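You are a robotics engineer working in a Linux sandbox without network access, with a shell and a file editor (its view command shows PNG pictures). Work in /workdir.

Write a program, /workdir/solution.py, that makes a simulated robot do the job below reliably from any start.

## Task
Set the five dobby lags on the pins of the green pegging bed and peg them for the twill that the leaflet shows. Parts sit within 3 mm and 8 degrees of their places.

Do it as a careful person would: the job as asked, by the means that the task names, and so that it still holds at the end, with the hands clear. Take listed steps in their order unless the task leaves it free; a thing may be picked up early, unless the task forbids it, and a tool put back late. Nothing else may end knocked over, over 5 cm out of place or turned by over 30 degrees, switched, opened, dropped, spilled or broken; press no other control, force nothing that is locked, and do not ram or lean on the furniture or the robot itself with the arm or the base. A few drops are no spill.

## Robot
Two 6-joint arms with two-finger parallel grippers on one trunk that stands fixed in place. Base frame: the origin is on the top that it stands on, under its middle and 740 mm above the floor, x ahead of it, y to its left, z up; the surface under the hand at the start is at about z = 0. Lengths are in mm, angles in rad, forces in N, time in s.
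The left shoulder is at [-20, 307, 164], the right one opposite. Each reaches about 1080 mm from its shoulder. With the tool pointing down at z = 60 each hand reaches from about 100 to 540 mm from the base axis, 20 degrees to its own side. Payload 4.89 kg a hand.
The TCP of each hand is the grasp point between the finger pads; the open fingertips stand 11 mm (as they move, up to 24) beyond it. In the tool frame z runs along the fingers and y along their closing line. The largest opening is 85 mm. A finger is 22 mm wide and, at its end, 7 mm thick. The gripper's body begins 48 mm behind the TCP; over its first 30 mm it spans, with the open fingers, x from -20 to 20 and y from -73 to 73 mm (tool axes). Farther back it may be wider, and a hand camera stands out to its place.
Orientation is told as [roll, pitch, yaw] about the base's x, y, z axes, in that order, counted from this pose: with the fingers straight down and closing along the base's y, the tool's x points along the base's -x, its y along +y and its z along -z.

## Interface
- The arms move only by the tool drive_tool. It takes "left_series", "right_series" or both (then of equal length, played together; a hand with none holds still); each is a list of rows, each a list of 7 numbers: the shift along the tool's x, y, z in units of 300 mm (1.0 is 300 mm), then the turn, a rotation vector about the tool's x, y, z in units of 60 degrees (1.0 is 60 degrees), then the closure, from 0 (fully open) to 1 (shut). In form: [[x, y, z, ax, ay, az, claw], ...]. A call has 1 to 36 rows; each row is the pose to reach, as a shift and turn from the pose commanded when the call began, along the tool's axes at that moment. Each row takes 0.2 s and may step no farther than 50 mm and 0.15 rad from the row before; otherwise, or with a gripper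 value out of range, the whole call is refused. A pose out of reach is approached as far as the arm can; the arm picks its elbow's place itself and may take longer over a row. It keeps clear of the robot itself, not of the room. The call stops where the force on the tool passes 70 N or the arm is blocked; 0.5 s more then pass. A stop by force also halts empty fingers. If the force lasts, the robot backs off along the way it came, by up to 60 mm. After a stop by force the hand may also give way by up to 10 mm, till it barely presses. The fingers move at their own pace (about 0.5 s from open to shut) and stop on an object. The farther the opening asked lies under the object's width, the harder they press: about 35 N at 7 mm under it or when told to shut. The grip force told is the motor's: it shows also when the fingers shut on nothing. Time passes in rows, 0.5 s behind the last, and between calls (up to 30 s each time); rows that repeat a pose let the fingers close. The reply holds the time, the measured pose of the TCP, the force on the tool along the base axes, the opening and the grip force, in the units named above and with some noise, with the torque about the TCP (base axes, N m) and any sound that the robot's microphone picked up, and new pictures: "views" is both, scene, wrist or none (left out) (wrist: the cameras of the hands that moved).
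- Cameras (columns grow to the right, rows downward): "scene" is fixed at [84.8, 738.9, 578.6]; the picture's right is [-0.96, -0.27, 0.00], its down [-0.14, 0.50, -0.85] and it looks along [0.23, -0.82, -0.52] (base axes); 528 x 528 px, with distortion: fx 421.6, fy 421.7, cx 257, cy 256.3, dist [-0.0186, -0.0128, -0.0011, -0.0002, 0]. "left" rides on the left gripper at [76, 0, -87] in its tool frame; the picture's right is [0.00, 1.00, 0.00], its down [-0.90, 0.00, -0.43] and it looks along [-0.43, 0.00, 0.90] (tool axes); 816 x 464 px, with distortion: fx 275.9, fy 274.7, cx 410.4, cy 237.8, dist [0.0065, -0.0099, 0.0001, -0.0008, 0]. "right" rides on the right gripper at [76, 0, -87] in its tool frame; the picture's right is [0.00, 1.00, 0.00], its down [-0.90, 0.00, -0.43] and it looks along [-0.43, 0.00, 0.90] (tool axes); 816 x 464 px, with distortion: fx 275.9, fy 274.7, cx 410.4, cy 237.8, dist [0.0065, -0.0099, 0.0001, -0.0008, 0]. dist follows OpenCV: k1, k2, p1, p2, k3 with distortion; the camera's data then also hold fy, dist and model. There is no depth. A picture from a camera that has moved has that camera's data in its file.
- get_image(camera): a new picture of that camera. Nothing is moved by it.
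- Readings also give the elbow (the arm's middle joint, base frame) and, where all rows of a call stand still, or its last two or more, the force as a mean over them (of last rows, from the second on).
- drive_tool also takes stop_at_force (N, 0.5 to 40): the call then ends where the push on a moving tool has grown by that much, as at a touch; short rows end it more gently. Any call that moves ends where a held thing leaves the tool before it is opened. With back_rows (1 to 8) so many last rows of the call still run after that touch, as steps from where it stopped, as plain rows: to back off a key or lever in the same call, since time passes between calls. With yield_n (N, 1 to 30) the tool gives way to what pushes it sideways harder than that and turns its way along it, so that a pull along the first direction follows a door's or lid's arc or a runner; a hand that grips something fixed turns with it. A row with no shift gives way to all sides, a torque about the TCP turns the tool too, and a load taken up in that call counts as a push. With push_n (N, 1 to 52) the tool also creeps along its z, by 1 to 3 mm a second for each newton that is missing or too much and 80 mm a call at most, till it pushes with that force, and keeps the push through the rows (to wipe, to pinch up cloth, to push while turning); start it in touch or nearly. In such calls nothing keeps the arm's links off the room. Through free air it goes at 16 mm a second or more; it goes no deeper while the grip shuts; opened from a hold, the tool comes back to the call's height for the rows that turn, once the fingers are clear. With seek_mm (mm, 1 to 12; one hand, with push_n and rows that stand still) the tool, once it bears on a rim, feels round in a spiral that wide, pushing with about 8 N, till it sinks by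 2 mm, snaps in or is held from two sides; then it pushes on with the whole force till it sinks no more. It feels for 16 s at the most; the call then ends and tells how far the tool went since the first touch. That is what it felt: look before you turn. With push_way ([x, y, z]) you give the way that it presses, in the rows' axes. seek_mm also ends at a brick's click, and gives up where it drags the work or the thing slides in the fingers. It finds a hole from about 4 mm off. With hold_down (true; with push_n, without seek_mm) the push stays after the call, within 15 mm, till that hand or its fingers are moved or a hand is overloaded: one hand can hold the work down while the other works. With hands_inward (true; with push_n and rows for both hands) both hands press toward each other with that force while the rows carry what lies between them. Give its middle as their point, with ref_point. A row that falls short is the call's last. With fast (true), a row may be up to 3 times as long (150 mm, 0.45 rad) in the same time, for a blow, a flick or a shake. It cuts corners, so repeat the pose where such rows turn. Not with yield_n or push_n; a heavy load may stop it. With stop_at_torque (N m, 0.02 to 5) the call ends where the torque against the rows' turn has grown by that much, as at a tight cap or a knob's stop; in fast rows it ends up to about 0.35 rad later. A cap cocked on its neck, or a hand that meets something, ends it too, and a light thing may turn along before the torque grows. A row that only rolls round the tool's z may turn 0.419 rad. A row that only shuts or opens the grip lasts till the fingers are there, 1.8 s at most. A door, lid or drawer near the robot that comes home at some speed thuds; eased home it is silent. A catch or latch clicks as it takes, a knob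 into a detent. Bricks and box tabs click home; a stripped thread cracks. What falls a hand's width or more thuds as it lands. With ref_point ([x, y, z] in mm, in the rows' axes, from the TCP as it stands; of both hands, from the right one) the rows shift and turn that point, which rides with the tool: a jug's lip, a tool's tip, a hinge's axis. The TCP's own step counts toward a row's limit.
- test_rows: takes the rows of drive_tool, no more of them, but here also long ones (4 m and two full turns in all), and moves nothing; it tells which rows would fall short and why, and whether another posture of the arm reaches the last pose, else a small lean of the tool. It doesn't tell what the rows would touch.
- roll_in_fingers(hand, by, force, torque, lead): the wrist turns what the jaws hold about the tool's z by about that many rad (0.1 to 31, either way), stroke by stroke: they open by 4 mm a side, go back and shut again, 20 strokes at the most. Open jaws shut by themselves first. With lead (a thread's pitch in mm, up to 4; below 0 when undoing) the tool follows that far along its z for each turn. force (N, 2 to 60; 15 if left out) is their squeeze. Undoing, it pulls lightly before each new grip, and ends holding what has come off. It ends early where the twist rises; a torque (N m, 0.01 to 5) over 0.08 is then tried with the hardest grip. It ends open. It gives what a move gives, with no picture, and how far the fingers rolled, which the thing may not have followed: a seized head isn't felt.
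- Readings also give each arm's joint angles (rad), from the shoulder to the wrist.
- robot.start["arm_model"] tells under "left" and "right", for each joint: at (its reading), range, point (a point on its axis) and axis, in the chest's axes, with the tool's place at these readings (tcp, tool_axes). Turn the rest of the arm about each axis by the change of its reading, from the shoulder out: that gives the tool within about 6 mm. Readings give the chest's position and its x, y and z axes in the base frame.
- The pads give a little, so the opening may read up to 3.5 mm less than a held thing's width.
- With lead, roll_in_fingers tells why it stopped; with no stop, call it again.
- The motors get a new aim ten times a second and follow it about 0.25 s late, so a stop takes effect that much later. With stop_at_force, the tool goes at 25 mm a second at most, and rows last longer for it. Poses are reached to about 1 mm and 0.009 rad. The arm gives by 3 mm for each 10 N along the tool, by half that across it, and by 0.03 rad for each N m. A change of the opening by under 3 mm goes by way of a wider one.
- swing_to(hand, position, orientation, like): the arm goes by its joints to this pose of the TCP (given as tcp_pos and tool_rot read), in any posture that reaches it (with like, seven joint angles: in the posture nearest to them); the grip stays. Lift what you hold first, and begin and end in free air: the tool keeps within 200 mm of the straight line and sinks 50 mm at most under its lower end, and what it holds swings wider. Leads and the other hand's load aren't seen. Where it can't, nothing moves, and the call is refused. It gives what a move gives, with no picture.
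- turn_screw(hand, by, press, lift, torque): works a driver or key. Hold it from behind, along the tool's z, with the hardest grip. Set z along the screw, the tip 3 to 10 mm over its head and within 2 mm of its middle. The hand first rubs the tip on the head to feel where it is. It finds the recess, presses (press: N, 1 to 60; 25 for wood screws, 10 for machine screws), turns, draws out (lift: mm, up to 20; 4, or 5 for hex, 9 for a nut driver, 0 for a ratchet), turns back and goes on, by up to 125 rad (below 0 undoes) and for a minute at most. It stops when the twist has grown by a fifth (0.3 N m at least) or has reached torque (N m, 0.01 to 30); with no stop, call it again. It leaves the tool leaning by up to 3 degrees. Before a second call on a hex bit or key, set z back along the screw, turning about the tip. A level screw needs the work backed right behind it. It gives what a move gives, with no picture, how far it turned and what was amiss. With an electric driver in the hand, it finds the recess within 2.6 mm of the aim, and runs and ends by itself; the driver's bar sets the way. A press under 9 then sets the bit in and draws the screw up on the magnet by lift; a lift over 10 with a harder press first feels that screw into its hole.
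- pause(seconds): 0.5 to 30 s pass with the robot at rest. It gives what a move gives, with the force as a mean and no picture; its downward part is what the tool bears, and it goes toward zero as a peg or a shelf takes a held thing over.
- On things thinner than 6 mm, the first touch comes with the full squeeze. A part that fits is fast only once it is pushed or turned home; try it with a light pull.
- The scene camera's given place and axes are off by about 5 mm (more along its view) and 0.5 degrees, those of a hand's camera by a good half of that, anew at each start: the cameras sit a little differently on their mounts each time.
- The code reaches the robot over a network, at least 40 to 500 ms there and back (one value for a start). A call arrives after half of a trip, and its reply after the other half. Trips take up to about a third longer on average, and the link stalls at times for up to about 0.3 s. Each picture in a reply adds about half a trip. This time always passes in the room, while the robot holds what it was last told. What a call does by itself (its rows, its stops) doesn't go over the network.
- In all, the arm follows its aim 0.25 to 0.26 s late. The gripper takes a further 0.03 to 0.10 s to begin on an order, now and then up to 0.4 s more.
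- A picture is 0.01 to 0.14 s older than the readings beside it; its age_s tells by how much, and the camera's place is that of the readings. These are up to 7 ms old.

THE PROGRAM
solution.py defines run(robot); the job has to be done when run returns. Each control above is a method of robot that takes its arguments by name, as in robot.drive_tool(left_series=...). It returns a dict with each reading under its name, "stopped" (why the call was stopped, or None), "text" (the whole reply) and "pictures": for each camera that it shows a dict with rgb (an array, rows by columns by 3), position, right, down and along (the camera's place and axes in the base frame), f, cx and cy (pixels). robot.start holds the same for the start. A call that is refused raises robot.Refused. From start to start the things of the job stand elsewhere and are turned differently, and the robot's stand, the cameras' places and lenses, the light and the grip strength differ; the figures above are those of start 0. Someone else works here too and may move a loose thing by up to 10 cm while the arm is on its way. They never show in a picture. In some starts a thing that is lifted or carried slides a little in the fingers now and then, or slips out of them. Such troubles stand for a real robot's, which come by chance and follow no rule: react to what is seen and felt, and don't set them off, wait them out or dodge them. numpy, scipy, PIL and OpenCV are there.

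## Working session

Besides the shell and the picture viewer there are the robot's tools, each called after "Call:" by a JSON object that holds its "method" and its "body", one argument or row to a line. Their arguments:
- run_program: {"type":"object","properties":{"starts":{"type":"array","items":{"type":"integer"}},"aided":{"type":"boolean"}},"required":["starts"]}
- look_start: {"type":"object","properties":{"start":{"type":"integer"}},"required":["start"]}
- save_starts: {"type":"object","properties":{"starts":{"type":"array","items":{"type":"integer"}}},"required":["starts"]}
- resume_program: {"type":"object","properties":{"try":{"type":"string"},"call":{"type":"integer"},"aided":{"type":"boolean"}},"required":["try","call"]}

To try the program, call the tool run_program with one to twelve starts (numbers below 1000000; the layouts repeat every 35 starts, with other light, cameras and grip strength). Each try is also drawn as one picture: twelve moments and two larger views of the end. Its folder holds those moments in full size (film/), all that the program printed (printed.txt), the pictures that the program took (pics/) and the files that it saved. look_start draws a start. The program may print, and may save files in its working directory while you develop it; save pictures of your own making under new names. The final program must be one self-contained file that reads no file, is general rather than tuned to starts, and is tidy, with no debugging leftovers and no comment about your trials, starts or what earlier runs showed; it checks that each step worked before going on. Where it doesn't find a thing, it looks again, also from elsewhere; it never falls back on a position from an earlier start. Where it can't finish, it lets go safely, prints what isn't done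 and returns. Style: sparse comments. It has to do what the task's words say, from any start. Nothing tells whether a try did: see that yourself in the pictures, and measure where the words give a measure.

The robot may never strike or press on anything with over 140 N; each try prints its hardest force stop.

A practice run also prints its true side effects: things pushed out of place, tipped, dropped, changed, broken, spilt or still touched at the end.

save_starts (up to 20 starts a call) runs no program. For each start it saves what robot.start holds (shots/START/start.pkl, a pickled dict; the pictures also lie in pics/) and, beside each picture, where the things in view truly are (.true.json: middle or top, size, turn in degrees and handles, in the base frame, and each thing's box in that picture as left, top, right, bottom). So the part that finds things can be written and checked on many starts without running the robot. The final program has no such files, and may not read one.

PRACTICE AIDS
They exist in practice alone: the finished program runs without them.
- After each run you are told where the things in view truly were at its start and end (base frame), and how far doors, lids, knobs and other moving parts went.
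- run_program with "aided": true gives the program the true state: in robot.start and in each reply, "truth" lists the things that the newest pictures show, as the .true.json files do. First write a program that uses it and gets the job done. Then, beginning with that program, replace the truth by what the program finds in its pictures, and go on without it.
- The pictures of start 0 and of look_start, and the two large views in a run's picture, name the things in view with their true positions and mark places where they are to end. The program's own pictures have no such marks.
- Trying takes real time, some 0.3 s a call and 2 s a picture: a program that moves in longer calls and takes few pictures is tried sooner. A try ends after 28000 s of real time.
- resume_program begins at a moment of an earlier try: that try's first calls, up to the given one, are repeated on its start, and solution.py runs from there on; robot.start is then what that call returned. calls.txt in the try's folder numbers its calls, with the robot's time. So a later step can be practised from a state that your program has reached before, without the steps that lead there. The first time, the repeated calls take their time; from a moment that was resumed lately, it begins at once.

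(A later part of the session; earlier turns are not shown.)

```bash
cd /workdir && cat src/a_geom.py src/b_view.py
```

```text
"""Sets five dobby lags on the pegging bed and pegs them as the leaflet shows.

Lengths are in mm, angles in rad, poses are 4 x 4 matrices in the base frame.
"""
from dataclasses import dataclass, field
from functools import lru_cache
from itertools import product

import cv2
import numpy as np
from scipy.optimize import least_squares, minimize
from scipy.spatial.transform import Rotation

X, Y, Z = np.eye(3)
HANDS = ("left", "right")
SIDE = {"left": 1, "right": -1}


class Trouble(Exception):
    """A step did not work."""


# ---------------------------------------------------------------- geometry

def pose(p=(0, 0, 0), rpy=(0, 0, 0)):
    T = np.eye(4)
    T[:3, :3] = Rotation.from_euler("xyz", rpy).as_matrix()
    T[:3, 3] = p
    return T


def frame(p, x, z):
    """The pose at p with the axis z, and its x axis as near to x as may be."""
    z = unit(z)
    y = unit(np.cross(z, x))
    T = np.eye(4)
    T[:3] = np.stack([np.cross(y, z), y, z, p], 1)
    return T


def nudge(d):
    T = np.eye(4)
    T[:3, :3] = cv2.Rodrigues(np.array(d[3:6], float))[0]
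    T[:3, 3] = d[:3]
    return T


def shifted(T, by):
    T = T.copy()
    T[..., :3, 3] += by
    return T


def apply(T, points):
    return np.asarray(points, float) @ np.swapaxes(T[..., :3, :3], -1, -2) + T[..., None, :3, 3]


def norm(v):
    return np.linalg.norm(v, axis=-1)


def unit(v):
    return np.asarray(v, float) / (norm(v)[..., None] + 1e-12)


def dot(a, b):
    return (a * b).sum(-1)


def apart(A, B):
    """The distance and the angle between two poses."""
    cos = (np.einsum("...ij,...ij->...", A[..., :3, :3], B[..., :3, :3]) - 1) / 2
    return norm(A[..., :3, 3] - B[..., :3, 3]), np.arccos(np.clip(cos, -1, 1))


def corners(low, high):
    return np.array(list(product(*zip(low, high))), float)


def skin(low, high, step):
    """Points on the faces of a box."""
    axes = [np.linspace(a, b, int(np.ceil((b - a) / step)) + 1) for a, b in zip(low, high)]
    points = np.array(list(product(*axes)))
    return points[((points == low) | (points == high)).any(1)]


def segment_distance(a, b, c, d):
    u, v, w = b - a, d - c, a - c
    uu, uv, vv, uw, vw = dot(u, u), dot(u, v), dot(v, v), dot(u, w), dot(v, w)
    s = np.clip((uv * vw - vv * uw) / (uu * vv - uv * uv + 1e-6), 0, 1)
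    t = np.clip((uv * s + vw) / (vv + 1e-9), 0, 1)
    s = np.clip((uv * t - uw) / (uu + 1e-9), 0, 1)
    return norm(w + s[..., None] * u - t[..., None] * v)


class Solid:
    """A box, grown all round by a radius."""

    def __init__(self, T, low, high, radius=0.0):
        self.T = T @ pose(np.add(low, high) / 2)
        self.half, self.radius = np.subtract(high, low) / 2, radius

    def distance(self, points):
        d = np.abs((points - self.T[:3, 3]) @ self.T[:3, :3]) - self.half
        return norm(np.maximum(d, 0)) + np.minimum(d.max(-1), 0) - self.radius


# ---------------------------------------------------------------- the robot's shape

TOOL_DOWN = pose(rpy=(0, np.pi, 0))
UPPER_ARM, FOREARM, OFFSET, WRIST, TOOL = 425, 392, 134, 100, 242
JOINT_LOW = np.array([-2.9, -1.59, 0.2, -1.05, 0.3, -2.98])
JOINT_HIGH = np.array([2.9, 1.89, 2.8, 4.7, 2.84, 2.98])
LINKS = dict(base=75, shoulder=60, housing=60, upper=50, elbow=55, fore=38, wrist1=40, wrist2=40,
             wrist3=40, knuckles=22, link_a=20, link_b=20, finger_a=12, finger_b=12, camera=20, plug=20)
RADII = np.array(list(LINKS.values()), float)
GRIPPER = list(LINKS)[9:]
TRUNK = (np.array([[-12.0, 0, 0], [-3, 0, 130]]), np.array([[-12.0, 0, 60], [-215, 0, 1000]]),
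         np.array([77.0, 25]))
SELF_GAPS = np.array([
    (list(LINKS).index(a), list(LINKS).index(b), gap) for some, others, gap in (
        (GRIPPER + ["wrist3"], ["base", "shoulder", "housing", "upper"], 30),
        (GRIPPER, ["fore", "elbow"], 39),
        (["wrist2"], ["shoulder", "housing", "upper"], 45),
        (["wrist1"], ["base", "shoulder", "housing"], 38)) for a in some for b in others]).T


def tool_pose(p, rpy=(0, 0, 0)):
    return pose(p, rpy) @ TOOL_DOWN


def shoulder(hand):
    return np.array([60.0, 420 * SIDE[hand], 164])


def arm_plane(hand, azimuth):
    c, s = np.cos(azimuth)[..., None], np.sin(azimuth)[..., None]
    return c * X + s * Y, SIDE[hand] * (s * X - c * Y)


def forward(hand, q):
    """The tool's poses and the ends of the links for joint angles q."""
    def toward(angle):
        return np.sin(angle)[..., None] * out + np.cos(angle)[..., None] * Z

    out, across = arm_plane(hand, -SIDE[hand] * q[..., 0])
    base = shoulder(hand) + 0 * out
    elbow = base + UPPER_ARM * toward(q[..., 1])
    end = elbow + FOREARM * toward(q[..., 1] + q[..., 2])
    pitch = q[..., 1] + q[..., 2] - q[..., 3]
    axis5 = toward(pitch + np.pi / 2)
    wrist = end + OFFSET * across + WRIST * axis5
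    z = np.cos(q[..., 4:5]) * across - np.sin(q[..., 4:5]) * toward(pitch)
    x = SIDE[hand] * np.sin(q[..., 5:]) * np.cross(z, axis5) - np.cos(q[..., 5:]) * axis5
    T = np.tile(np.eye(4), q.shape[:-1] + (1, 1))
    T[..., :3, :] = np.stack([x, np.cross(z, x), z, wrist + TOOL * z], -1)
    arm = np.stack([base - 164 * Z, base - 70 * Z, base - 60 * Z, base + 20 * Z,
                    base + 40 * across, base + 155 * across,
                    base + 138 * across, 0.06 * base + 0.94 * elbow + 138 * across,
                    elbow + 27 * across, elbow + 147 * across, elbow + 7 * across, end + 7 * across,
                    end - 13 * across, end + 127 * across, wrist - 120 * axis5, wrist], -2)
    tool = apply(T, [(0, 0, -262), (0, 0, -125), (0, -55, -85), (0, 55, -85), (0, -58, -85), (0, -58, -45),
                     (0, 58, -85), (0, 58, -45), (0, -49, -30), (0, -49, 2), (0, 49, -30), (0, 49, 2),
                     (40, 0, -115), (82, 0, -100), (-40, 0, -112), (-40, 0, -90)])
    ends = np.concatenate([arm, tool], -2)
    return T, ends[..., 0::2, :], ends[..., 1::2, :]


def inverse(hand, T, slack=0.0):
    """Joint angles of the elbow-up posture; NaN where there are none."""
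    x, z = T[..., :3, 0], T[..., :3, 2]
    d = T[..., :3, 3] - TOOL * z - shoulder(hand)
    with np.errstate(invalid="ignore"):
        azimuth = np.arctan2(d[..., 1], d[..., 0]) + SIDE[hand] * np.arcsin(OFFSET / norm(d[..., :2]))
        out, across = arm_plane(hand, azimuth)
        pitch = np.arctan2(-dot(z, out), -z[..., 2])
        axis5 = np.cos(pitch)[..., None] * out - np.sin(pitch)[..., None] * Z
        end = d - WRIST * axis5
        r, h = dot(end, out), end[..., 2]
        bend = np.arccos((r * r + h * h - UPPER_ARM ** 2 - FOREARM ** 2) / (2 * UPPER_ARM * FOREARM))
        lift = np.arctan2(r, h) - np.arctan2(FOREARM * np.sin(bend), UPPER_ARM + FOREARM * np.cos(bend))
        q = np.stack([-SIDE[hand] * azimuth, lift, bend, lift + bend - pitch, np.arccos(dot(z, across)),
                      np.arctan2(SIDE[hand] * dot(x, np.cross(z, axis5)), -dot(x, axis5))], -1)
        return np.where(((q > JOINT_LOW - slack) & (q < JOINT_HIGH + slack)).all(-1)[..., None], q, np.nan)


def link_gap(one, other):
    """The least gap between two arms, each given by the ends of its links."""
    d = segment_distance(one[0][..., None, :], one[1][..., None, :],
                         other[0][..., None, :, :], other[1][..., None, :, :])
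    return (d - RADII[:, None] - RADII).min((-1, -2))


def fingertip(opening):
    """How far the fingertips stand beyond the TCP."""
    return float(np.interp(opening, [0, 24, 42, 64, 85], [24, 23.7, 21.7, 17.5, 11]))


def gripper_boxes(opening):
    """Boxes round the gripper in the tool frame; the first six make up the fingers."""
    tip, y = fingertip(opening), opening / 2
    finger = [((-8.5, y, tip - 2.5), (8.5, y + 7, tip)), ((-11, y, tip - 6), (11, y + 7, tip - 2.5)),
              ((-11, y, tip - 38), (11, y + 14, tip - 6))]
    links = [((-14, y, tip - 50), (14, y + 24, tip - 38)), ((-19, 0, -62), (19, y + 34, tip - 50)),
             ((-19, 0, -100), (19, 62 + y / 3, -55))]

    def both(boxes):
        return boxes + [((a[0], -b[1], a[2]), (b[0], -a[1], b[2])) for a, b in boxes]

    return both(finger) + both(links) + [
        ((-30, -38, -100), (30, 38, -50)), ((-38, -38, -150), (38, 38, -90)),
        ((-55, -18, -122), (-30, 18, -78)), ((38, -25, -122), (100, 25, -80))]


@lru_cache(None)
def gripper_points(opening, step):
    return np.vstack([skin(*box, step if k < 6 else 2 * step + 2)
                      for k, box in enumerate(gripper_boxes(opening))])


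# ---------------------------------------------------------------- pictures

class Camera:
    """What is learnt about one camera: its error on the mount and its colour cast."""

    def __init__(self):
        self.error = np.eye(4)
        self.cast = np.ones(3, np.float32)


class View:
    """One picture without distortion, and what the robot hides in it."""

    def __init__(self, name, reply, camera):
        picture = reply["pictures"][name]
        self.name, self.camera = name, camera
        self.f = np.array([picture["f"], picture.get("fy", picture["f"])])
        self.centre = np.array([picture["cx"], picture["cy"]])
        K = np.array([[self.f[0], 0, self.centre[0]], [0, self.f[1], self.centre[1]], [0, 0, 1]])
        self.size = picture["rgb"].shape[1::-1]
        maps = cv2.initUndistortRectifyMap(K, np.array(picture.get("dist", np.zeros(5)), float), None, K,
                                           self.size, cv2.CV_32FC1)
        self.raw = cv2.remap(picture["rgb"], *maps, cv2.INTER_CUBIC, borderMode=cv2.BORDER_REPLICATE)
        self.given = frame(picture["position"], picture["right"], picture["along"])
        self.links = [forward(h, joints(reply, h))[1:] for h in HANDS]
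        if name in HANDS:
            self.tool, self.opening = measured_pose(reply, name), reply[name + "_opening"]
        self.cache = {}

    @property
    def T(self):
        return self.given @ self.camera.error

    def project(self, points, T=None):
        T = self.T if T is None else T
        v = (points - T[:3, 3]) @ T[:3, :3]
        return v[..., :2] / np.maximum(v[..., 2:], 1) * self.f + self.centre

    def rays(self, pixels):
        xy = (pixels - self.centre) / self.f
        return np.concatenate([xy, np.ones_like(xy[..., :1])], -1) @ self.T[:3, :3].T

    def on_plane(self, pixels, z):
        rays, eye = self.rays(pixels), self.T[:3, 3]
        return eye + rays * (z - eye[2]) / np.minimum(rays[..., 2:], -1e-3)

    def free(self, leaflet=None):
        """1 where the view is blocked neither by the robot nor by the leaflet."""
        key = ("free", leaflet is None)
        if key not in self.cache:
            w, h = self.size
            grid = np.stack(np.meshgrid(np.arange(2.5, w, 6), np.arange(2.5, h, 6)), -1)
            eye, rays = self.T[:3, 3], unit(self.rays(grid))
            free = np.ones(grid.shape[:2], bool)
            capsules = list(zip(*TRUNK[:2], (50, 20)))
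            for hand, ends in zip(HANDS, self.links):
                capsules += list(zip(*ends, RADII + 8))[:8 if hand == self.name else None]
            far = eye + rays * (eye[2] / np.maximum(-rays[..., 2:], 0.1))
            for a, b, radius in capsules:
                free &= segment_distance(eye, far, a, b) > radius
            mask = cv2.resize(free.astype(np.uint8), None, fx=6, fy=6,
                              interpolation=cv2.INTER_NEAREST)[:h, :w].copy()
            mask = cv2.copyMakeBorder(mask, 0, h - mask.shape[0], 0, w - mask.shape[1], cv2.BORDER_REPLICATE)
            if self.name in HANDS:
                for box in gripper_boxes(self.opening)[:-3]:
                    self.fill(mask, apply(self.tool, skin(*box, 200)), 0, rim=3)
            if leaflet is not None:
                for piece in leaflet_pieces(leaflet):
                    self.fill(mask, piece, 0)
            mask[:2] = mask[-2:] = mask[:, :2] = mask[:, -2:] = 0
            self.cache[key] = mask.astype(np.float32)
        return self.cache[key]

    def fill(self, image, points, value, rim=0, origin=(0, 0)):
        """Paints the convex hull of the points that lie before the camera."""
        points = points[(points - self.T[:3, 3]) @ self.T[:3, 2] > 8]
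        if len(points) > 2:
            hull = cv2.convexHull(np.round((self.project(points) - origin) * 8).astype(np.int32))
            cv2.fillConvexPoly(image, hull, value, shift=3)
            if rim:
                cv2.polylines(image, [hull], True, value, 2 * rim, shift=3)

    def layer(self, colour):
        key = (colour, self.camera.cast.tobytes())
        if key not in self.cache:
            self.cache[key] = self.raw / self.camera.cast if colour == "rgb" else likeness(
                cv2.GaussianBlur(self.layer("rgb"), (0, 0), 0.7), colour)
        return self.cache[key]

    def sample(self, image, points):
        return sample(image, self.project(points))


def sample(image, pixels):
    flat = np.clip(pixels.reshape(-1, 2), -9, 9999).astype(np.float32)
    padded = np.resize(flat, (len(flat) // 256 + 1, 256, 2))
    values = cv2.remap(image, padded, None, cv2.INTER_LINEAR).reshape((-1,) + image.shape[2:])
    return values[:len(flat)].reshape(pixels.shape[:-1] + image.shape[2:])


def joints(reply, hand):
    return np.delete(np.array(reply[hand + "_joint angles"], float), 2)


def measured_pose(reply, hand):
    return tool_pose(reply[hand + "_tcp_pos"], reply[hand + "_tool_rot"])


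def ramp(x, low, high):
    return np.clip((x - low) / (high - low), 0, 1)


def likeness(rgb, colour):
    """How much each pixel is of that colour, from 0 to 1; the bench counts as grey."""
    r, g, b = np.moveaxis(np.log(rgb + 8), -1, 0)
    warm, purple = r - b, r + b - 2 * g
    return {
        "paper": lambda: b,
        "light": lambda: (r + g) / 2,
        "blue": lambda: ramp(-warm, 0.33, 0.63),
        "red": lambda: ramp(purple, 0.2, 0.5) * ramp(warm, 0.1, 0.3),
        "wood": lambda: ramp(warm, 0.2, 0.42) * ramp(purple, 0.4, 0.2),
        "brass": lambda: ramp(warm, 0.05, 0.45) * ramp(purple, 0.4, 0.2),
        "green": lambda: ramp(-purple, 0.05, 0.13) * ramp(warm, 0.25, 0.1),
        "slate": lambda: ramp(-warm, 0.04, 0.16) * ramp(purple, -0.1, -0.03),
    }[colour]()


def balance(views, area):
    """Finds each camera's colour cast from the bench."""
    points = area.grid(12, 0)
    for camera in {v.camera for v in views}:
        rgb = [v.sample(v.raw, points)[v.sample(v.free(area.leaflet), points) > 0.99]
               for v in views if v.camera is camera]
        tint = np.log(np.vstack(rgb) + 8.0)
        tint -= tint[:, 1:2]
        middle = np.median(tint, 0)
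        for radius in (0.15, 0.08, 0.08):
            middle = np.median(tint[norm(tint - middle) < radius], 0)
        camera.cast = np.exp(middle).astype(np.float32)


class Area:
    """A part of the bench, to be seen from above."""

    def __init__(self, leaflet, low, high):
        self.leaflet, self.low, self.high = leaflet, np.array(low, float), np.array(high, float)

    def around(self, point, reach):
        return Area(self.leaflet, point[:2] - reach, point[:2] + reach)

    def holds(self, points):
        return ((points[..., :2] > self.low) & (points[..., :2] < self.high)).all(-1)

    def grid(self, step, z):
        x, y = np.meshgrid(*(np.arange(a, b, step) for a, b in zip(self.low, self.high)), indexing="ij")
        return np.stack([x, y, np.full_like(x, z)], -1)

    def fuse(self, views, colour, step, z, treat=lambda seen: seen):
        """The views' mean of a colour on the plane at height z, and how well each place is seen."""
        points = self.grid(step, z)
        total = weight = np.zeros(points.shape[:2], np.float32)
        for view in views:
            pixels, steep = view.project(points), unit(view.T[:3, 3] - points)[..., 2]
            w = (sample(view.free(self.leaflet), pixels) * steep ** 4).astype(np.float32)
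            total, weight = total + w * treat(sample(view.layer(colour), pixels)), weight + w
        return total / (weight + 0.01), weight

    def matches(self, step, z, reach, yaws, *terms, keep_off=(0, 0)):
        """Scores and places of a pattern, the best first; a term is a fused picture and its weights."""
        span = np.arange(-(reach // step), reach // step + 1) * step
        x, y = np.meshgrid(span, span, indexing="ij")
        points = self.grid(step, z)
        best, turn = np.full(points.shape[:2], -9.0), np.zeros(points.shape[:2])
        for yaw in yaws:
            c, s = np.cos(yaw), np.sin(yaw)
            score = sum(cv2.filter2D(image, -1, np.float32(weights(c * x + s * y, c * y - s * x)),
                                     borderType=cv2.BORDER_CONSTANT) for image, weights in terms)
            best, turn = np.maximum(score, best), np.where(score > best, yaw, turn)
        while True:
            cell = np.unravel_index(best.argmax(), best.shape)
            T = pose(points[cell], (0, 0, turn[cell]))
            yield best[cell], T
            best[within(T, points, keep_off)] = -9


def within(T, points, half):
    return (np.abs((points - T[:3, 3]) @ T[:3, :2]) <= half).all(-1)


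def rim(x, y, half_x, half_y, width):
    return mean_over(patch(x, y, half_x + width, half_y + width) - patch(x, y, half_x, half_y))


def patch(x, y, half_x, half_y):
    return ramp(np.maximum(np.abs(x) - half_x, np.abs(y) - half_y), 1.5, -1.5)


def mean_over(weights):
    return weights / weights.sum()


def dark_spots(light, step):
    """How much darker than their surroundings spots of a hole's size are."""
    return cv2.GaussianBlur(light, (0, 0), 5 / step) - cv2.GaussianBlur(light, (0, 0), 2 / step)


# ---------------------------------------------------------------- fitting shapes to pictures

COLOUR_AXES = dict(wood=(1, 0, -1), brass=(1, 0, -1), blue=(-1, 0, 1), red=(1, -1, 0), green=(-1, 2, -1))


@dataclass
class Marks:
    """Points of a shape, where a view shows them, and the direction in which that is known."""
    view: View
    points: np.ndarray
    pixels: np.ndarray
    normals: np.ndarray
    sought: int

    def misses(self, T, camera=None):
        return dot(self.view.project(apply(T, self.points), camera) - self.pixels, self.normals)


def outline(view, T, parts, step):
    """Points along the outline of convex parts, with their outward normals in the picture."""
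    flat = [view.project(apply(T, part)).astype(np.float32) for part in parts]
    hulls = [cv2.convexHull(pixels, returnPoints=False).ravel() for pixels in flat]
    points, normals = [], []
    for k, (part, pixels, i) in enumerate(zip(parts, flat, hulls)):
        j = np.roll(i, -1)
        lengths = np.minimum(norm(pixels[j] - pixels[i]), 900)
        ends = np.cumsum(lengths)
        along = np.arange(step / 2, ends[-1], step)
        e = np.searchsorted(ends, along)
        share = ((ends[e] - along) / lengths[e])[:, None]
        found = part[i[e]] * share + part[j[e]] * (1 - share)
        keep = np.ones(len(found), bool)
        for m in set(range(len(parts))) - {k}:
            keep &= np.array([cv2.pointPolygonTest(flat[m][hulls[m]], tuple(p), True) < -1.5
                              for p in view.project(apply(T, found))], bool)
        points.append(found[keep])
        normals.append((unit(pixels[j[e]] - pixels[i[e]])[:, ::-1] * (1, -1))[keep])
    return np.vstack(points), np.vstack(normals)


def edges(view, T, parts, colour, reach, step, free=None):
    """Where the colour ends near the shape's outline, to a part of a pixel."""
    points, normals = outline(view, T, parts, step)
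    pixels = view.project(apply(T, points))
    free = view.free() if free is None else free
    seen = np.minimum(sample(free, pixels - 2 * normals), sample(free, pixels + 2 * normals)) > 0.99
    points, normals, pixels = points[seen], normals[seen], pixels[seen]
    offsets = np.arange(-reach - 3, reach + 3.1, 0.5)
    lines = pixels[:, None] + offsets[:, None] * normals[:, None]
    like = sample(view.layer(colour), lines)
    drops = np.lib.stride_tricks.sliding_window_view(like, 13, 1) @ (np.sign(np.arange(6, -7, -1)) / 6)
    k = (drops - 0.1 * np.abs(offsets[6:-6]) / reach).argmax(1)
    rows = np.arange(len(k))
    tint = sample(view.layer("rgb"), lines[rows[:, None], k[:, None] + np.arange(1, 12)]) @ COLOUR_AXES[colour]
    inner, outer = tint[:, :2].mean(1, keepdims=True), tint[:, -2:].mean(1, keepdims=True)
    cover = np.clip((tint - outer) / np.maximum(inner - outer, 1), -0.1, 1.1).sum(1)
    pixels = pixels + normals * (offsets[k + 6] + (cover - 5.5) / 2)[:, None]
    good = (drops[rows, k] > 0.35) & ((inner - outer)[:, 0] > 3) & (sample(free, pixels + 2 * normals) > 0.99)
    return Marks(view, points[good], pixels[good], normals[good], len(points))


def holes(view, T, centres, gate, free=None):
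    """Where the dark holes are seen that lie near the centres on the shape's x-y plane."""
    span = np.arange(-gate - 9, gate + 9.1, 0.5)
    square = np.stack([*np.meshgrid(span, span, indexing="ij"), np.zeros((len(span),) * 2)], -1)
    free = view.free() if free is None else free
    extent = corners((-5, -5, 0), (5, 5, 0))
    seen = [c for c in centres if view.sample(free, apply(T, c + extent)).min() > 0.99]
    points, pixels = [], []
    for centre in seen:
        dark = dark_spots(view.sample(view.layer("light"), apply(T, centre + square)), 0.5)
        inner = dark[18:-18, 18:-18] - 0.002 * norm(square[18:-18, 18:-18])
        i, j = np.add(np.unravel_index(inner.argmax(), inner.shape), 18)
        near = np.s_[i - 7:i + 8, j - 7:j + 8]
        weights = np.maximum(dark[near] - 0.6 * dark[i, j], 0)
        if dark[i, j] > 0.09 and weights[1:-1, 1:-1].sum() > 0.9 * weights.sum():
            points.append(centre)
            pixels.append(view.project(apply(T, [centre + np.tensordot(mean_over(weights), square[near])]))[0])
    return Marks(view, np.repeat(np.reshape(points, (-1, 3)), 2, 0), np.repeat(np.reshape(pixels, (-1, 2)), 2, 0),
                 np.tile(np.eye(2), (len(points), 1)), 2 * len(seen))


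def adjust(misses, x, spread, scale):
    """Robust least squares for x, which is believed to lie within about spread of zero."""
    spread = np.asarray(spread, float)
    loose = np.flatnonzero(spread)
    steps = np.diag(spread)[loose]
    for _ in range(4):
        r = misses(x)
        J = np.stack([misses(x + 1e-3 * step) - r for step in steps], 1) / 1e-3
        weighted = J.T / (1 + (r / scale) ** 2)
        x = x - np.linalg.solve(weighted @ J + np.eye(len(loose)), weighted @ r + x[loose] / spread[loose]) @ steps
    return x


def refine(T, find, reaches, spread):
    """Moves a shape onto the marks that find(pose, reach) gives; tells what share of them then fits."""
    x = np.zeros(6)
    for reach in reaches:
        marks = find(T @ nudge(x), reach)
        x = adjust(lambda x: np.concatenate([m.misses(T @ nudge(x)) for m in marks]), x, spread, reach / 4)
    T = T @ nudge(x)
    return T, sum((np.abs(m.misses(T)) < 1.2).sum() for m in marks) / (sum(m.sought for m in marks) + 3)
```

```bash
cd /workdir && cat src/c_leaflet.py src/d_bed.py src/e_things.py
```

```text
# ---------------------------------------------------------------- the leaflet
# Its frame lies on the bench under the middle of its lower edge, with x pointing behind it.

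SHEET = pose((0, 0, 2)) @ frame((0, 0, 0), -Y, (-np.sin(1.053), 0, np.cos(1.053)))
SHEET_WIDTH, SHEET_HEIGHT = 420, 301
DARK_PANELS = ([(44, 13), (159, 13), (159, 116), (44, 116)],
               [(-156, 127), (-31, 113), (-47, 14), (-172, 28)],
               [(-178, 236), (-79, 225), (-92, 145), (-192, 157)],
               [(-38, 234), (50, 220), (40, 145), (-51, 156)])


def leaflet_pieces(leaflet):
    for a, b in product(range(-216, 216, 72), range(-6, 306, 78)):
        yield apply(leaflet @ SHEET, corners((a, b, 0), (a + 72, b + 78, 0)))


def sheet_samples(step):
    """Points on the sheet, and 1 where it is paper or 0 where a picture is printed."""
    points = np.array(list(product(np.arange(-200, 201, step), np.arange(5, 245, step), [0.0])))
    inside = np.array([[cv2.pointPolygonTest(np.float32(panel), (float(a), float(b)), True)
                        for panel in DARK_PANELS] for a, b, _ in points]).max(1)
    keep = (points[:, 0] < 70) | (points[:, 1] < 120)
    return apply(SHEET, points[keep]), ramp(inside[keep], 2, -2)


def leaflet_match(views, places, step, blur):
    """For each of the places (x, y, yaw), how well the sheet's pattern fits the views."""
    points, paper = sheet_samples(step)
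    layers = [(v, cv2.GaussianBlur(v.layer("paper"), (0, 0), blur), v.free()) for v in views]

    def match(places):
        c, s = np.cos(places[:, 2:]), np.sin(places[:, 2:])
        world = np.stack([places[:, :1] + c * points[:, 0] - s * points[:, 1],
                          places[:, 1:2] + s * points[:, 0] + c * points[:, 1], points[:, 2] + 0 * c], -1)
        total, weight = 0, 0.3
        for view, light, free in layers:
            pixels = view.project(world)
            w, a = sample(free, pixels), sample(light, pixels)
            n = w.sum(1, keepdims=True) + 1e-6
            a, b = a - dot(w, a)[:, None] / n, paper - dot(w, paper)[:, None] / n
            share = n[:, 0] / len(points)
            total += share * dot(w * a, b) / np.sqrt((dot(w * a, a) + 0.02 * n[:, 0]) * dot(w * b, b) + 1e-6)
            weight += share
        return total / weight

    scores = np.concatenate([match(chunk) for chunk in np.array_split(places, len(places) // 2000 + 1)])
    best = minimize(lambda p: -match(p[None])[0], places[scores.argmax()], method="Nelder-Mead", options=dict(
        initial_simplex=places[scores.argmax()] + np.vstack([np.zeros(3), np.diag([4, 4, 0.03])]), xatol=0.05))
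    return best.x, -best.fun


def find_leaflet(views, near=None):
    if near is None:
        places = np.array(list(product(range(330, 700, 10), range(-400, 401, 12), np.arange(-0.36, 0.37, 0.09))))
        place = leaflet_match(views, places, 21, 2.5)[0]
    else:
        place = np.array([near[0, 3], near[1, 3], np.arctan2(near[1, 0], near[0, 0])])
    (x, y, yaw), score = leaflet_match(views, place[None], 5, 1.0)
    return pose((x, y, 0), (0, 0, yaw)), score


def read_plan(view, leaflet):
    """The colour for each row and hole that takes a peg, from the picture that shows the bed from above."""
    places = np.array(list(product(32 + 19.05 * np.arange(ROWS), 55.5 + 13.2 * np.arange(HOLES))))[:, ::-1]

    def seen(image, offsets):
        flat = (places[:, None] + offsets).reshape(-1, 2)
        points = apply(leaflet @ SHEET, np.c_[flat, np.zeros(len(flat))])
        return view.sample(image, points).reshape(len(places), len(offsets), -1).mean(1)

    rgb = view.layer("rgb")
    dot_, beside = np.array([(0, 0), (1, 0), (-1, 0), (0, 1), (0, -1)]), np.array([(6.2, 0), (-6.2, 0), (0, 4.6), (0, -4.6)])
    shift = max(product(np.arange(-5, 5.1, 0.5), repeat=2), key=lambda shift: (
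        seen(rgb, beside + shift) - seen(rgb, dot_ + shift))[:, :2].sum())
    if seen(view.free(), beside + shift).min() < 1:
        return None
    middle, wood = np.log(seen(rgb, dot_ + shift) + 8), np.log(seen(rgb, beside + shift) + 8)
    return middle @ (-1, 0, 1), middle @ (1, -2, 1), shift


# ---------------------------------------------------------------- the bed
# Its frame lies on the bench, with x along the lags and the numbered strip toward -y.

ROWS, HOLES = 5, 8
BED_TOP = 16
ROW_Y = -68.5 + 40 * np.arange(ROWS)
HOLE_X = 28 * (np.arange(HOLES) - 3.5)
STRIP = [corners((-105.2, -105.5, 15.9), (105.2, -90.15, 16.35))]
BED = [corners((-121, -108.5, 1), (121, 110, 15.5))]
PINS = np.array(list(product(HOLE_X[[0, -1]], ROW_Y, [BED_TOP])))


def bed_area(leaflet):
    x, y = leaflet[:2, 3]
    return Area(leaflet, (x - 600, y - 640), (x + 215, y + 640))


def fit_bed(views, bed, reaches, spread=(10, 10, 0, 0, 0, 0.05)):
    return refine(bed, lambda T, reach: [edges(v, T, STRIP, "brass", reach, 4) for v in views], reaches, spread)


def find_bed(views, area):
    green, wood = (area.fuse(views, colour, 4, BED_TOP)[0] for colour in ("green", "wood"))
    score, bed = next(area.matches(
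        4, 0, 196, np.radians(np.arange(0, 360, 4)),
        (green, lambda x, y: mean_over(patch(x, y, 120, 108)) - rim(x, y, 126, 114, 16)),
        (wood, lambda x, y: 0.6 * mean_over(patch(x, y + 98, 103, 6)) - 0.3 * mean_over(patch(x, y + 85, 103, 3)))))
    bed, fits = fit_bed(views, bed, (8, 4, 3))
    return bed if score > 0.6 and fits > 0.15 else None


def calibrate(views, bed):
    """Finds the bed and the errors of the cameras on their mounts together, from the strip."""
    cameras = list(dict.fromkeys(v.camera for v in views))
    before = [camera.error for camera in cameras]
    spread = (10, 10, 0, 0, 0, 0.05) + (2, 2, 2, 0.005, 0.005, 0.005) * len(cameras)
    x = np.zeros(len(spread))

    def errors(x):
        return {c: error @ nudge(d) for c, error, d in zip(cameras, before, x[6:].reshape(-1, 6))}

    def misses(x):
        T, error = bed @ nudge(x[:6]), errors(x)
        return np.concatenate([m.misses(T, m.view.given @ error[m.view.camera]) for m in marks])

    for reach in (12, 8, 4, 2, 2):
        marks = [edges(v, bed @ nudge(x[:6]), STRIP, "brass", reach, 3) for v in views]
        x = adjust(misses, x, spread, reach / 4)
        for camera, error in errors(x).items():
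            camera.error = error
    return bed @ nudge(x[:6]), (np.abs(misses(x)) < 1).sum() / (sum(m.sought for m in marks) + 1)


# ---------------------------------------------------------------- lags
# A lag's frame lies in the middle of its top face, with x along it.

LAG_LOW, LAG_HIGH = np.array([-108.0, -12, -16]), np.array([108.0, 12, 0])
LAG = [np.vstack([corners(LAG_LOW + 1.0 * (1 - axis), LAG_HIGH - 1.0 * (1 - axis)) for axis in np.eye(3)])]
LAG_HOLES = np.outer(HOLE_X, X) - 0.8 * Z


def lag_marks(views, T, reach, masks=None):
    masks = masks or [None] * len(views)
    return [marks for v, free in zip(views, masks) for marks in (
        edges(v, T, LAG, "wood", reach, 7, free), holes(v, T, LAG_HOLES, 3, free))]


def fit_lag(views, guess):
    """The pose of the lag near the guess and how well it fits."""
    def by_holes(T):
        return refine(T, lambda T, reach: [holes(v, T, LAG_HOLES, reach) for v in views], (10, 6, 3),
                      (8, 8, 8, 0, 0.08, 0.08))[0]

    def by_outline(T):
        return refine(T, lambda T, reach: lag_marks(views, T, reach), (5, 3, 2), (4, 4, 4, 0.2, 0.04, 0.04))

    first = by_holes(guess)
    best = by_outline(first)
    others = [first @ pose((x, 0, 0), (roll, 0, 0)) for x, roll in product((0, -28, 28), (0, -0.45, 0.45))][1:]
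    others += [guess @ pose((0, 0, -8)) @ pose(rpy=(roll, 0, 0)) @ pose((0, 0, 8)) for roll in (0, 0.9, -0.9, 1.57)]
    for T in others:
        if best[1] < 0.82:
            best = max(best, by_outline(T), key=lambda fit: fit[1])
    T, fits = best
    return (T if T[2, 2] >= 0 else T @ pose((0, 0, -16), (np.pi, 0, 0))), fits


def find_lags(views, area, bed, seated):
    """Lags in the area, but for those in seated."""
    wood, seen = area.fuse(views, "wood", 3, 17)
    points = area.grid(3, 17)
    for T, half in [(bed @ pose((0, -98, 0)), (110, 11))] + [(T, (112, 16)) for T in seated]:
        wood[within(T, points, half)] = 0

    def bar(x, y):
        return mean_over(patch(x, y, 106, 9)) - 0.4 * rim(x, y, 112, 16, 7)

    found = []
    for score, guess in area.matches(3, 20, 123, np.radians(np.arange(0, 180, 3)),
                                     (wood + np.float32(0.3) * (seen < 0.01), bar), keep_off=(190, 17)):
        if score < 0.42:
            return found
        T, fits = fit_lag([v for v in views if v.sample(v.free(area.leaflet), apply(guess, LAG_HOLES)).sum() > 2]
                          or views, guess)
        if fits > 0.4 and 10 < T[2, 3] < 70 and not any(same_lag(T, U) for U in found + seated):
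            found.append(T)


def same_lag(A, B):
    return within(A, B[:3, 3], (60, 14)) and abs(A[:3, 0] @ B[:3, 0]) > 0.97 and abs(A[2, 3] - B[2, 3]) < 12


# ---------------------------------------------------------------- pegs
# A peg's frame lies where head and shank meet, with z toward the head.

HEAD, SHANK, HEAD_RADIUS, SHANK_RADIUS = 18, 13, 6.25, 3.85
COLOURS = ("blue", "red")


def turned(*profile):
    angles = np.arange(24) * np.pi / 12
    return np.vstack([np.c_[r * np.cos(angles), r * np.sin(angles), np.full(24, z)] for r, z in profile])


PEG = [turned((HEAD_RADIUS, 0), (HEAD_RADIUS, 16), (4.8, HEAD)),
       turned((2.6, -SHANK), (SHANK_RADIUS, -10.5), (SHANK_RADIUS, 0))]


@dataclass(eq=False)
class Peg:
    colour: str
    T: np.ndarray
    tries: int = 0

    @property
    def head(self):
        return self.T[:3, 3] + HEAD / 2 * self.T[:3, 2]

    @property
    def upright(self):
        return self.T[2, 2] > 0.97


def peg_heads(views, area, colour):
    """Points that show the colour in all the views that see them."""
    soft = [cv2.GaussianBlur(v.layer(colour), (0, 0), 1.5) for v in views]
    heights = np.arange(4.0, 54, 2)[:, None]
    spots = []
    for view in views:
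        mask = (view.layer(colour) > 0.5) & (view.free(area.leaflet) > 0)
        depth = cv2.GaussianBlur(cv2.distanceTransform(np.uint8(mask), cv2.DIST_L2, 5), (0, 0), 1)
        for pixel in np.argwhere((depth > 1) & (depth == cv2.dilate(depth, np.ones((7, 7)))))[:, ::-1]:
            line = view.on_plane(pixel, heights)
            radius = depth[pixel[1], pixel[0]] * (line[8] - view.T[:3, 3]) @ view.T[:3, 2] / view.f[0]
            if 2 < radius < 13 and area.holds(line[8]):
                spots.append(line)
    if not spots:
        return []
    spots = np.array(spots)
    seen = np.array([v.sample(v.free(area.leaflet), spots) > 0.99 for v in views])
    shown = (seen * [v.sample(layer, spots) for v, layer in zip(views, soft)]).sum(0)
    support = shown / (seen.sum(0) + 0.5) - 1e-3 * np.abs(heights[:, 0] - 22)
    rows, k = np.arange(len(spots)), support.argmax(1)
    heads = []
    for _, point in sorted(zip(-support[rows, k], map(tuple, spots[rows, k]))):
        if -_ > 0.5 and all(norm(np.subtract(point, head)) > 9 for head in heads):
            heads.append(np.array(point))
    return heads


def overlap(views, T, colour):
    """How well a peg's shape covers the patch of its colour, from 0 to 1."""
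    both = either = 1e-6
    for view in views:
        origin = np.round(view.project(T[:3, 3])) - 60
        shape = np.zeros((121, 121), np.uint8)
        for part in PEG:
            view.fill(shape, apply(T, part), 1, origin=origin)
        free, like = (cv2.getRectSubPix(image, (121, 121), tuple(origin + 60))
                      for image in (view.free(), view.layer(colour)))
        scale = view.f[0] / norm(T[:3, 3] - view.T[:3, 3])
        near = cv2.distanceTransform(1 - shape, cv2.DIST_L2, 3) < 5 * scale
        both += (free * like * shape).sum()
        either += (free * np.maximum(like * near, shape)).sum()
    return both / either


def peg_marks(views, colour):
    return lambda T, reach: [edges(v, T, PEG, colour, reach, 2.5) for v in views]


def fit_peg(views, head, colour):
    """The pose of the peg whose head is near that point, and how well it fits."""
    views = [v for v in views if v.sample(v.free(), head) > 0.99]
    axes = np.array([[np.cos(a) * np.cos(e), np.sin(a) * np.cos(e), np.sin(e)] for e in (0, -0.45, 0.45, 0.9)
                     for a in np.arange(24) * np.pi / 12] + [-Z])
    shanks = head - axes[:, None] * np.array([[7], [11], [15], [19]])
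    shown = sum(v.sample(v.layer(colour), shanks).mean(1) for v in views) - 9 * (shanks[:, -1, 2] < -1)
    tried = [Z]
    for axis in axes[np.argsort(-shown)]:
        if len(tried) < 4 and (np.dot(tried, axis) < 0.75).all():
            tried.append(axis)
    fits = []
    for axis in tried:
        T = frame(head - 8 * axis, X if abs(axis[2]) > 0.99 else -Z, axis)
        spread = 0 if abs(axis[2]) > 0.99 else 0.3
        T = refine(T, peg_marks(views, colour), (6, 4, 2, 2), (5, 5, 5, spread, spread, 0))[0]
        fits.append((overlap(views, T, colour) + 0.02 * (spread == 0), T))
    score, T = max(fits, key=lambda fit: fit[0])
    if abs(T[2, 2]) < 0.14:
        T = frame(T[:3, 3], -Z, T[:3, 2] * (1, 1, 0))
        T = refine(T, peg_marks(views, colour), (2, 2), (3, 3, 3, 0.1, 0, 0))[0]
    return T, score


def find_pegs(views, area):
    found = []
    for colour in COLOURS:
        fits = []
        for head in peg_heads(views, area, colour):
            if not any(score > 0.7 and peg_solid(T).distance(head) < 1 for T, score in fits):
                fits.append(fit_peg(views, head, colour))
        for T, score in sorted(fits, key=lambda fit: -fit[1]):
            ends = apply(T, [(0, 0, 12), (0, 0, -9)])
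            if score > 0.45 and ends[:, 2].min() > -2 and all(
                    segment_distance(*ends, *apply(p.T, [(0, 0, 12), (0, 0, -9)])) > 6.5 for p in found):
                found.append(Peg(colour, T))
    return found


def peg_solid(T):
    return Solid(T, (0, 0, -SHANK + 5), (0, 0, HEAD - 4), HEAD_RADIUS)


# ---------------------------------------------------------------- the rack and the side wall
# The rack's frame lies in the middle of the top of its bars, with x along them.

RACK_HOLES = np.array(list(product((-53, 0, 53), (-87, -29, 29, 87), [0.0])))
RACK_BASE, RACK_TOP = 9, 24


def fit_rack(views, rack, reaches=(4, 3)):
    return refine(rack, lambda T, reach: [holes(v, T, RACK_HOLES, reach) for v in views], reaches,
                  (5, 5, 0, 0, 0, 0.04))


def find_rack(views, area):
    slate = area.fuse(views, "slate", 3, RACK_BASE)[0]
    spots = area.fuse(views, "light", 3, RACK_TOP, lambda light: np.clip(dark_spots(light, 3), -0.15, 0.15))[0]

    def pattern(x, y):
        return mean_over(sum(patch(x - a, y - b, 2, 2) for a, b, _ in RACK_HOLES))

    score, rack = next(area.matches(
        3, RACK_TOP, 174, np.radians(np.arange(0, 180, 2)), (8 * spots * slate, pattern),
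        (slate, lambda x, y: mean_over(patch(x, y, 90, 120)) - rim(x, y, 99, 129, 10))))
    rack, fits = fit_rack(views, rack, (6, 4, 3))
    return rack if score > 0.8 and fits > 0.3 else None


def rack_solids(rack):
    return [Solid(rack, (-95, -125, -RACK_TOP), (95, 125, RACK_BASE - RACK_TOP))] + [
        Solid(rack, (-78, y - 10.5, -RACK_TOP), (78, y + 10.5, 0)) for y in RACK_HOLES[:4, 1]]


def find_side_wall(views, leaflet):
    """The y of the dark crease between the bench and the wall to the right, if it shows."""
    x, y = leaflet[:2, 3]
    area = Area(leaflet, (x - 300, y - 860), (x + 150, y - 520))
    valley, seen = area.fuse(views, "light", 3, 0, lambda light: cv2.blur(light, (11, 1)) - cv2.blur(light, (3, 1)))
    depth = np.percentile(valley, 35, axis=0)
    return area.low[1] + 3 * depth.argmax(), depth.max(), np.sort(depth)[-8]
```

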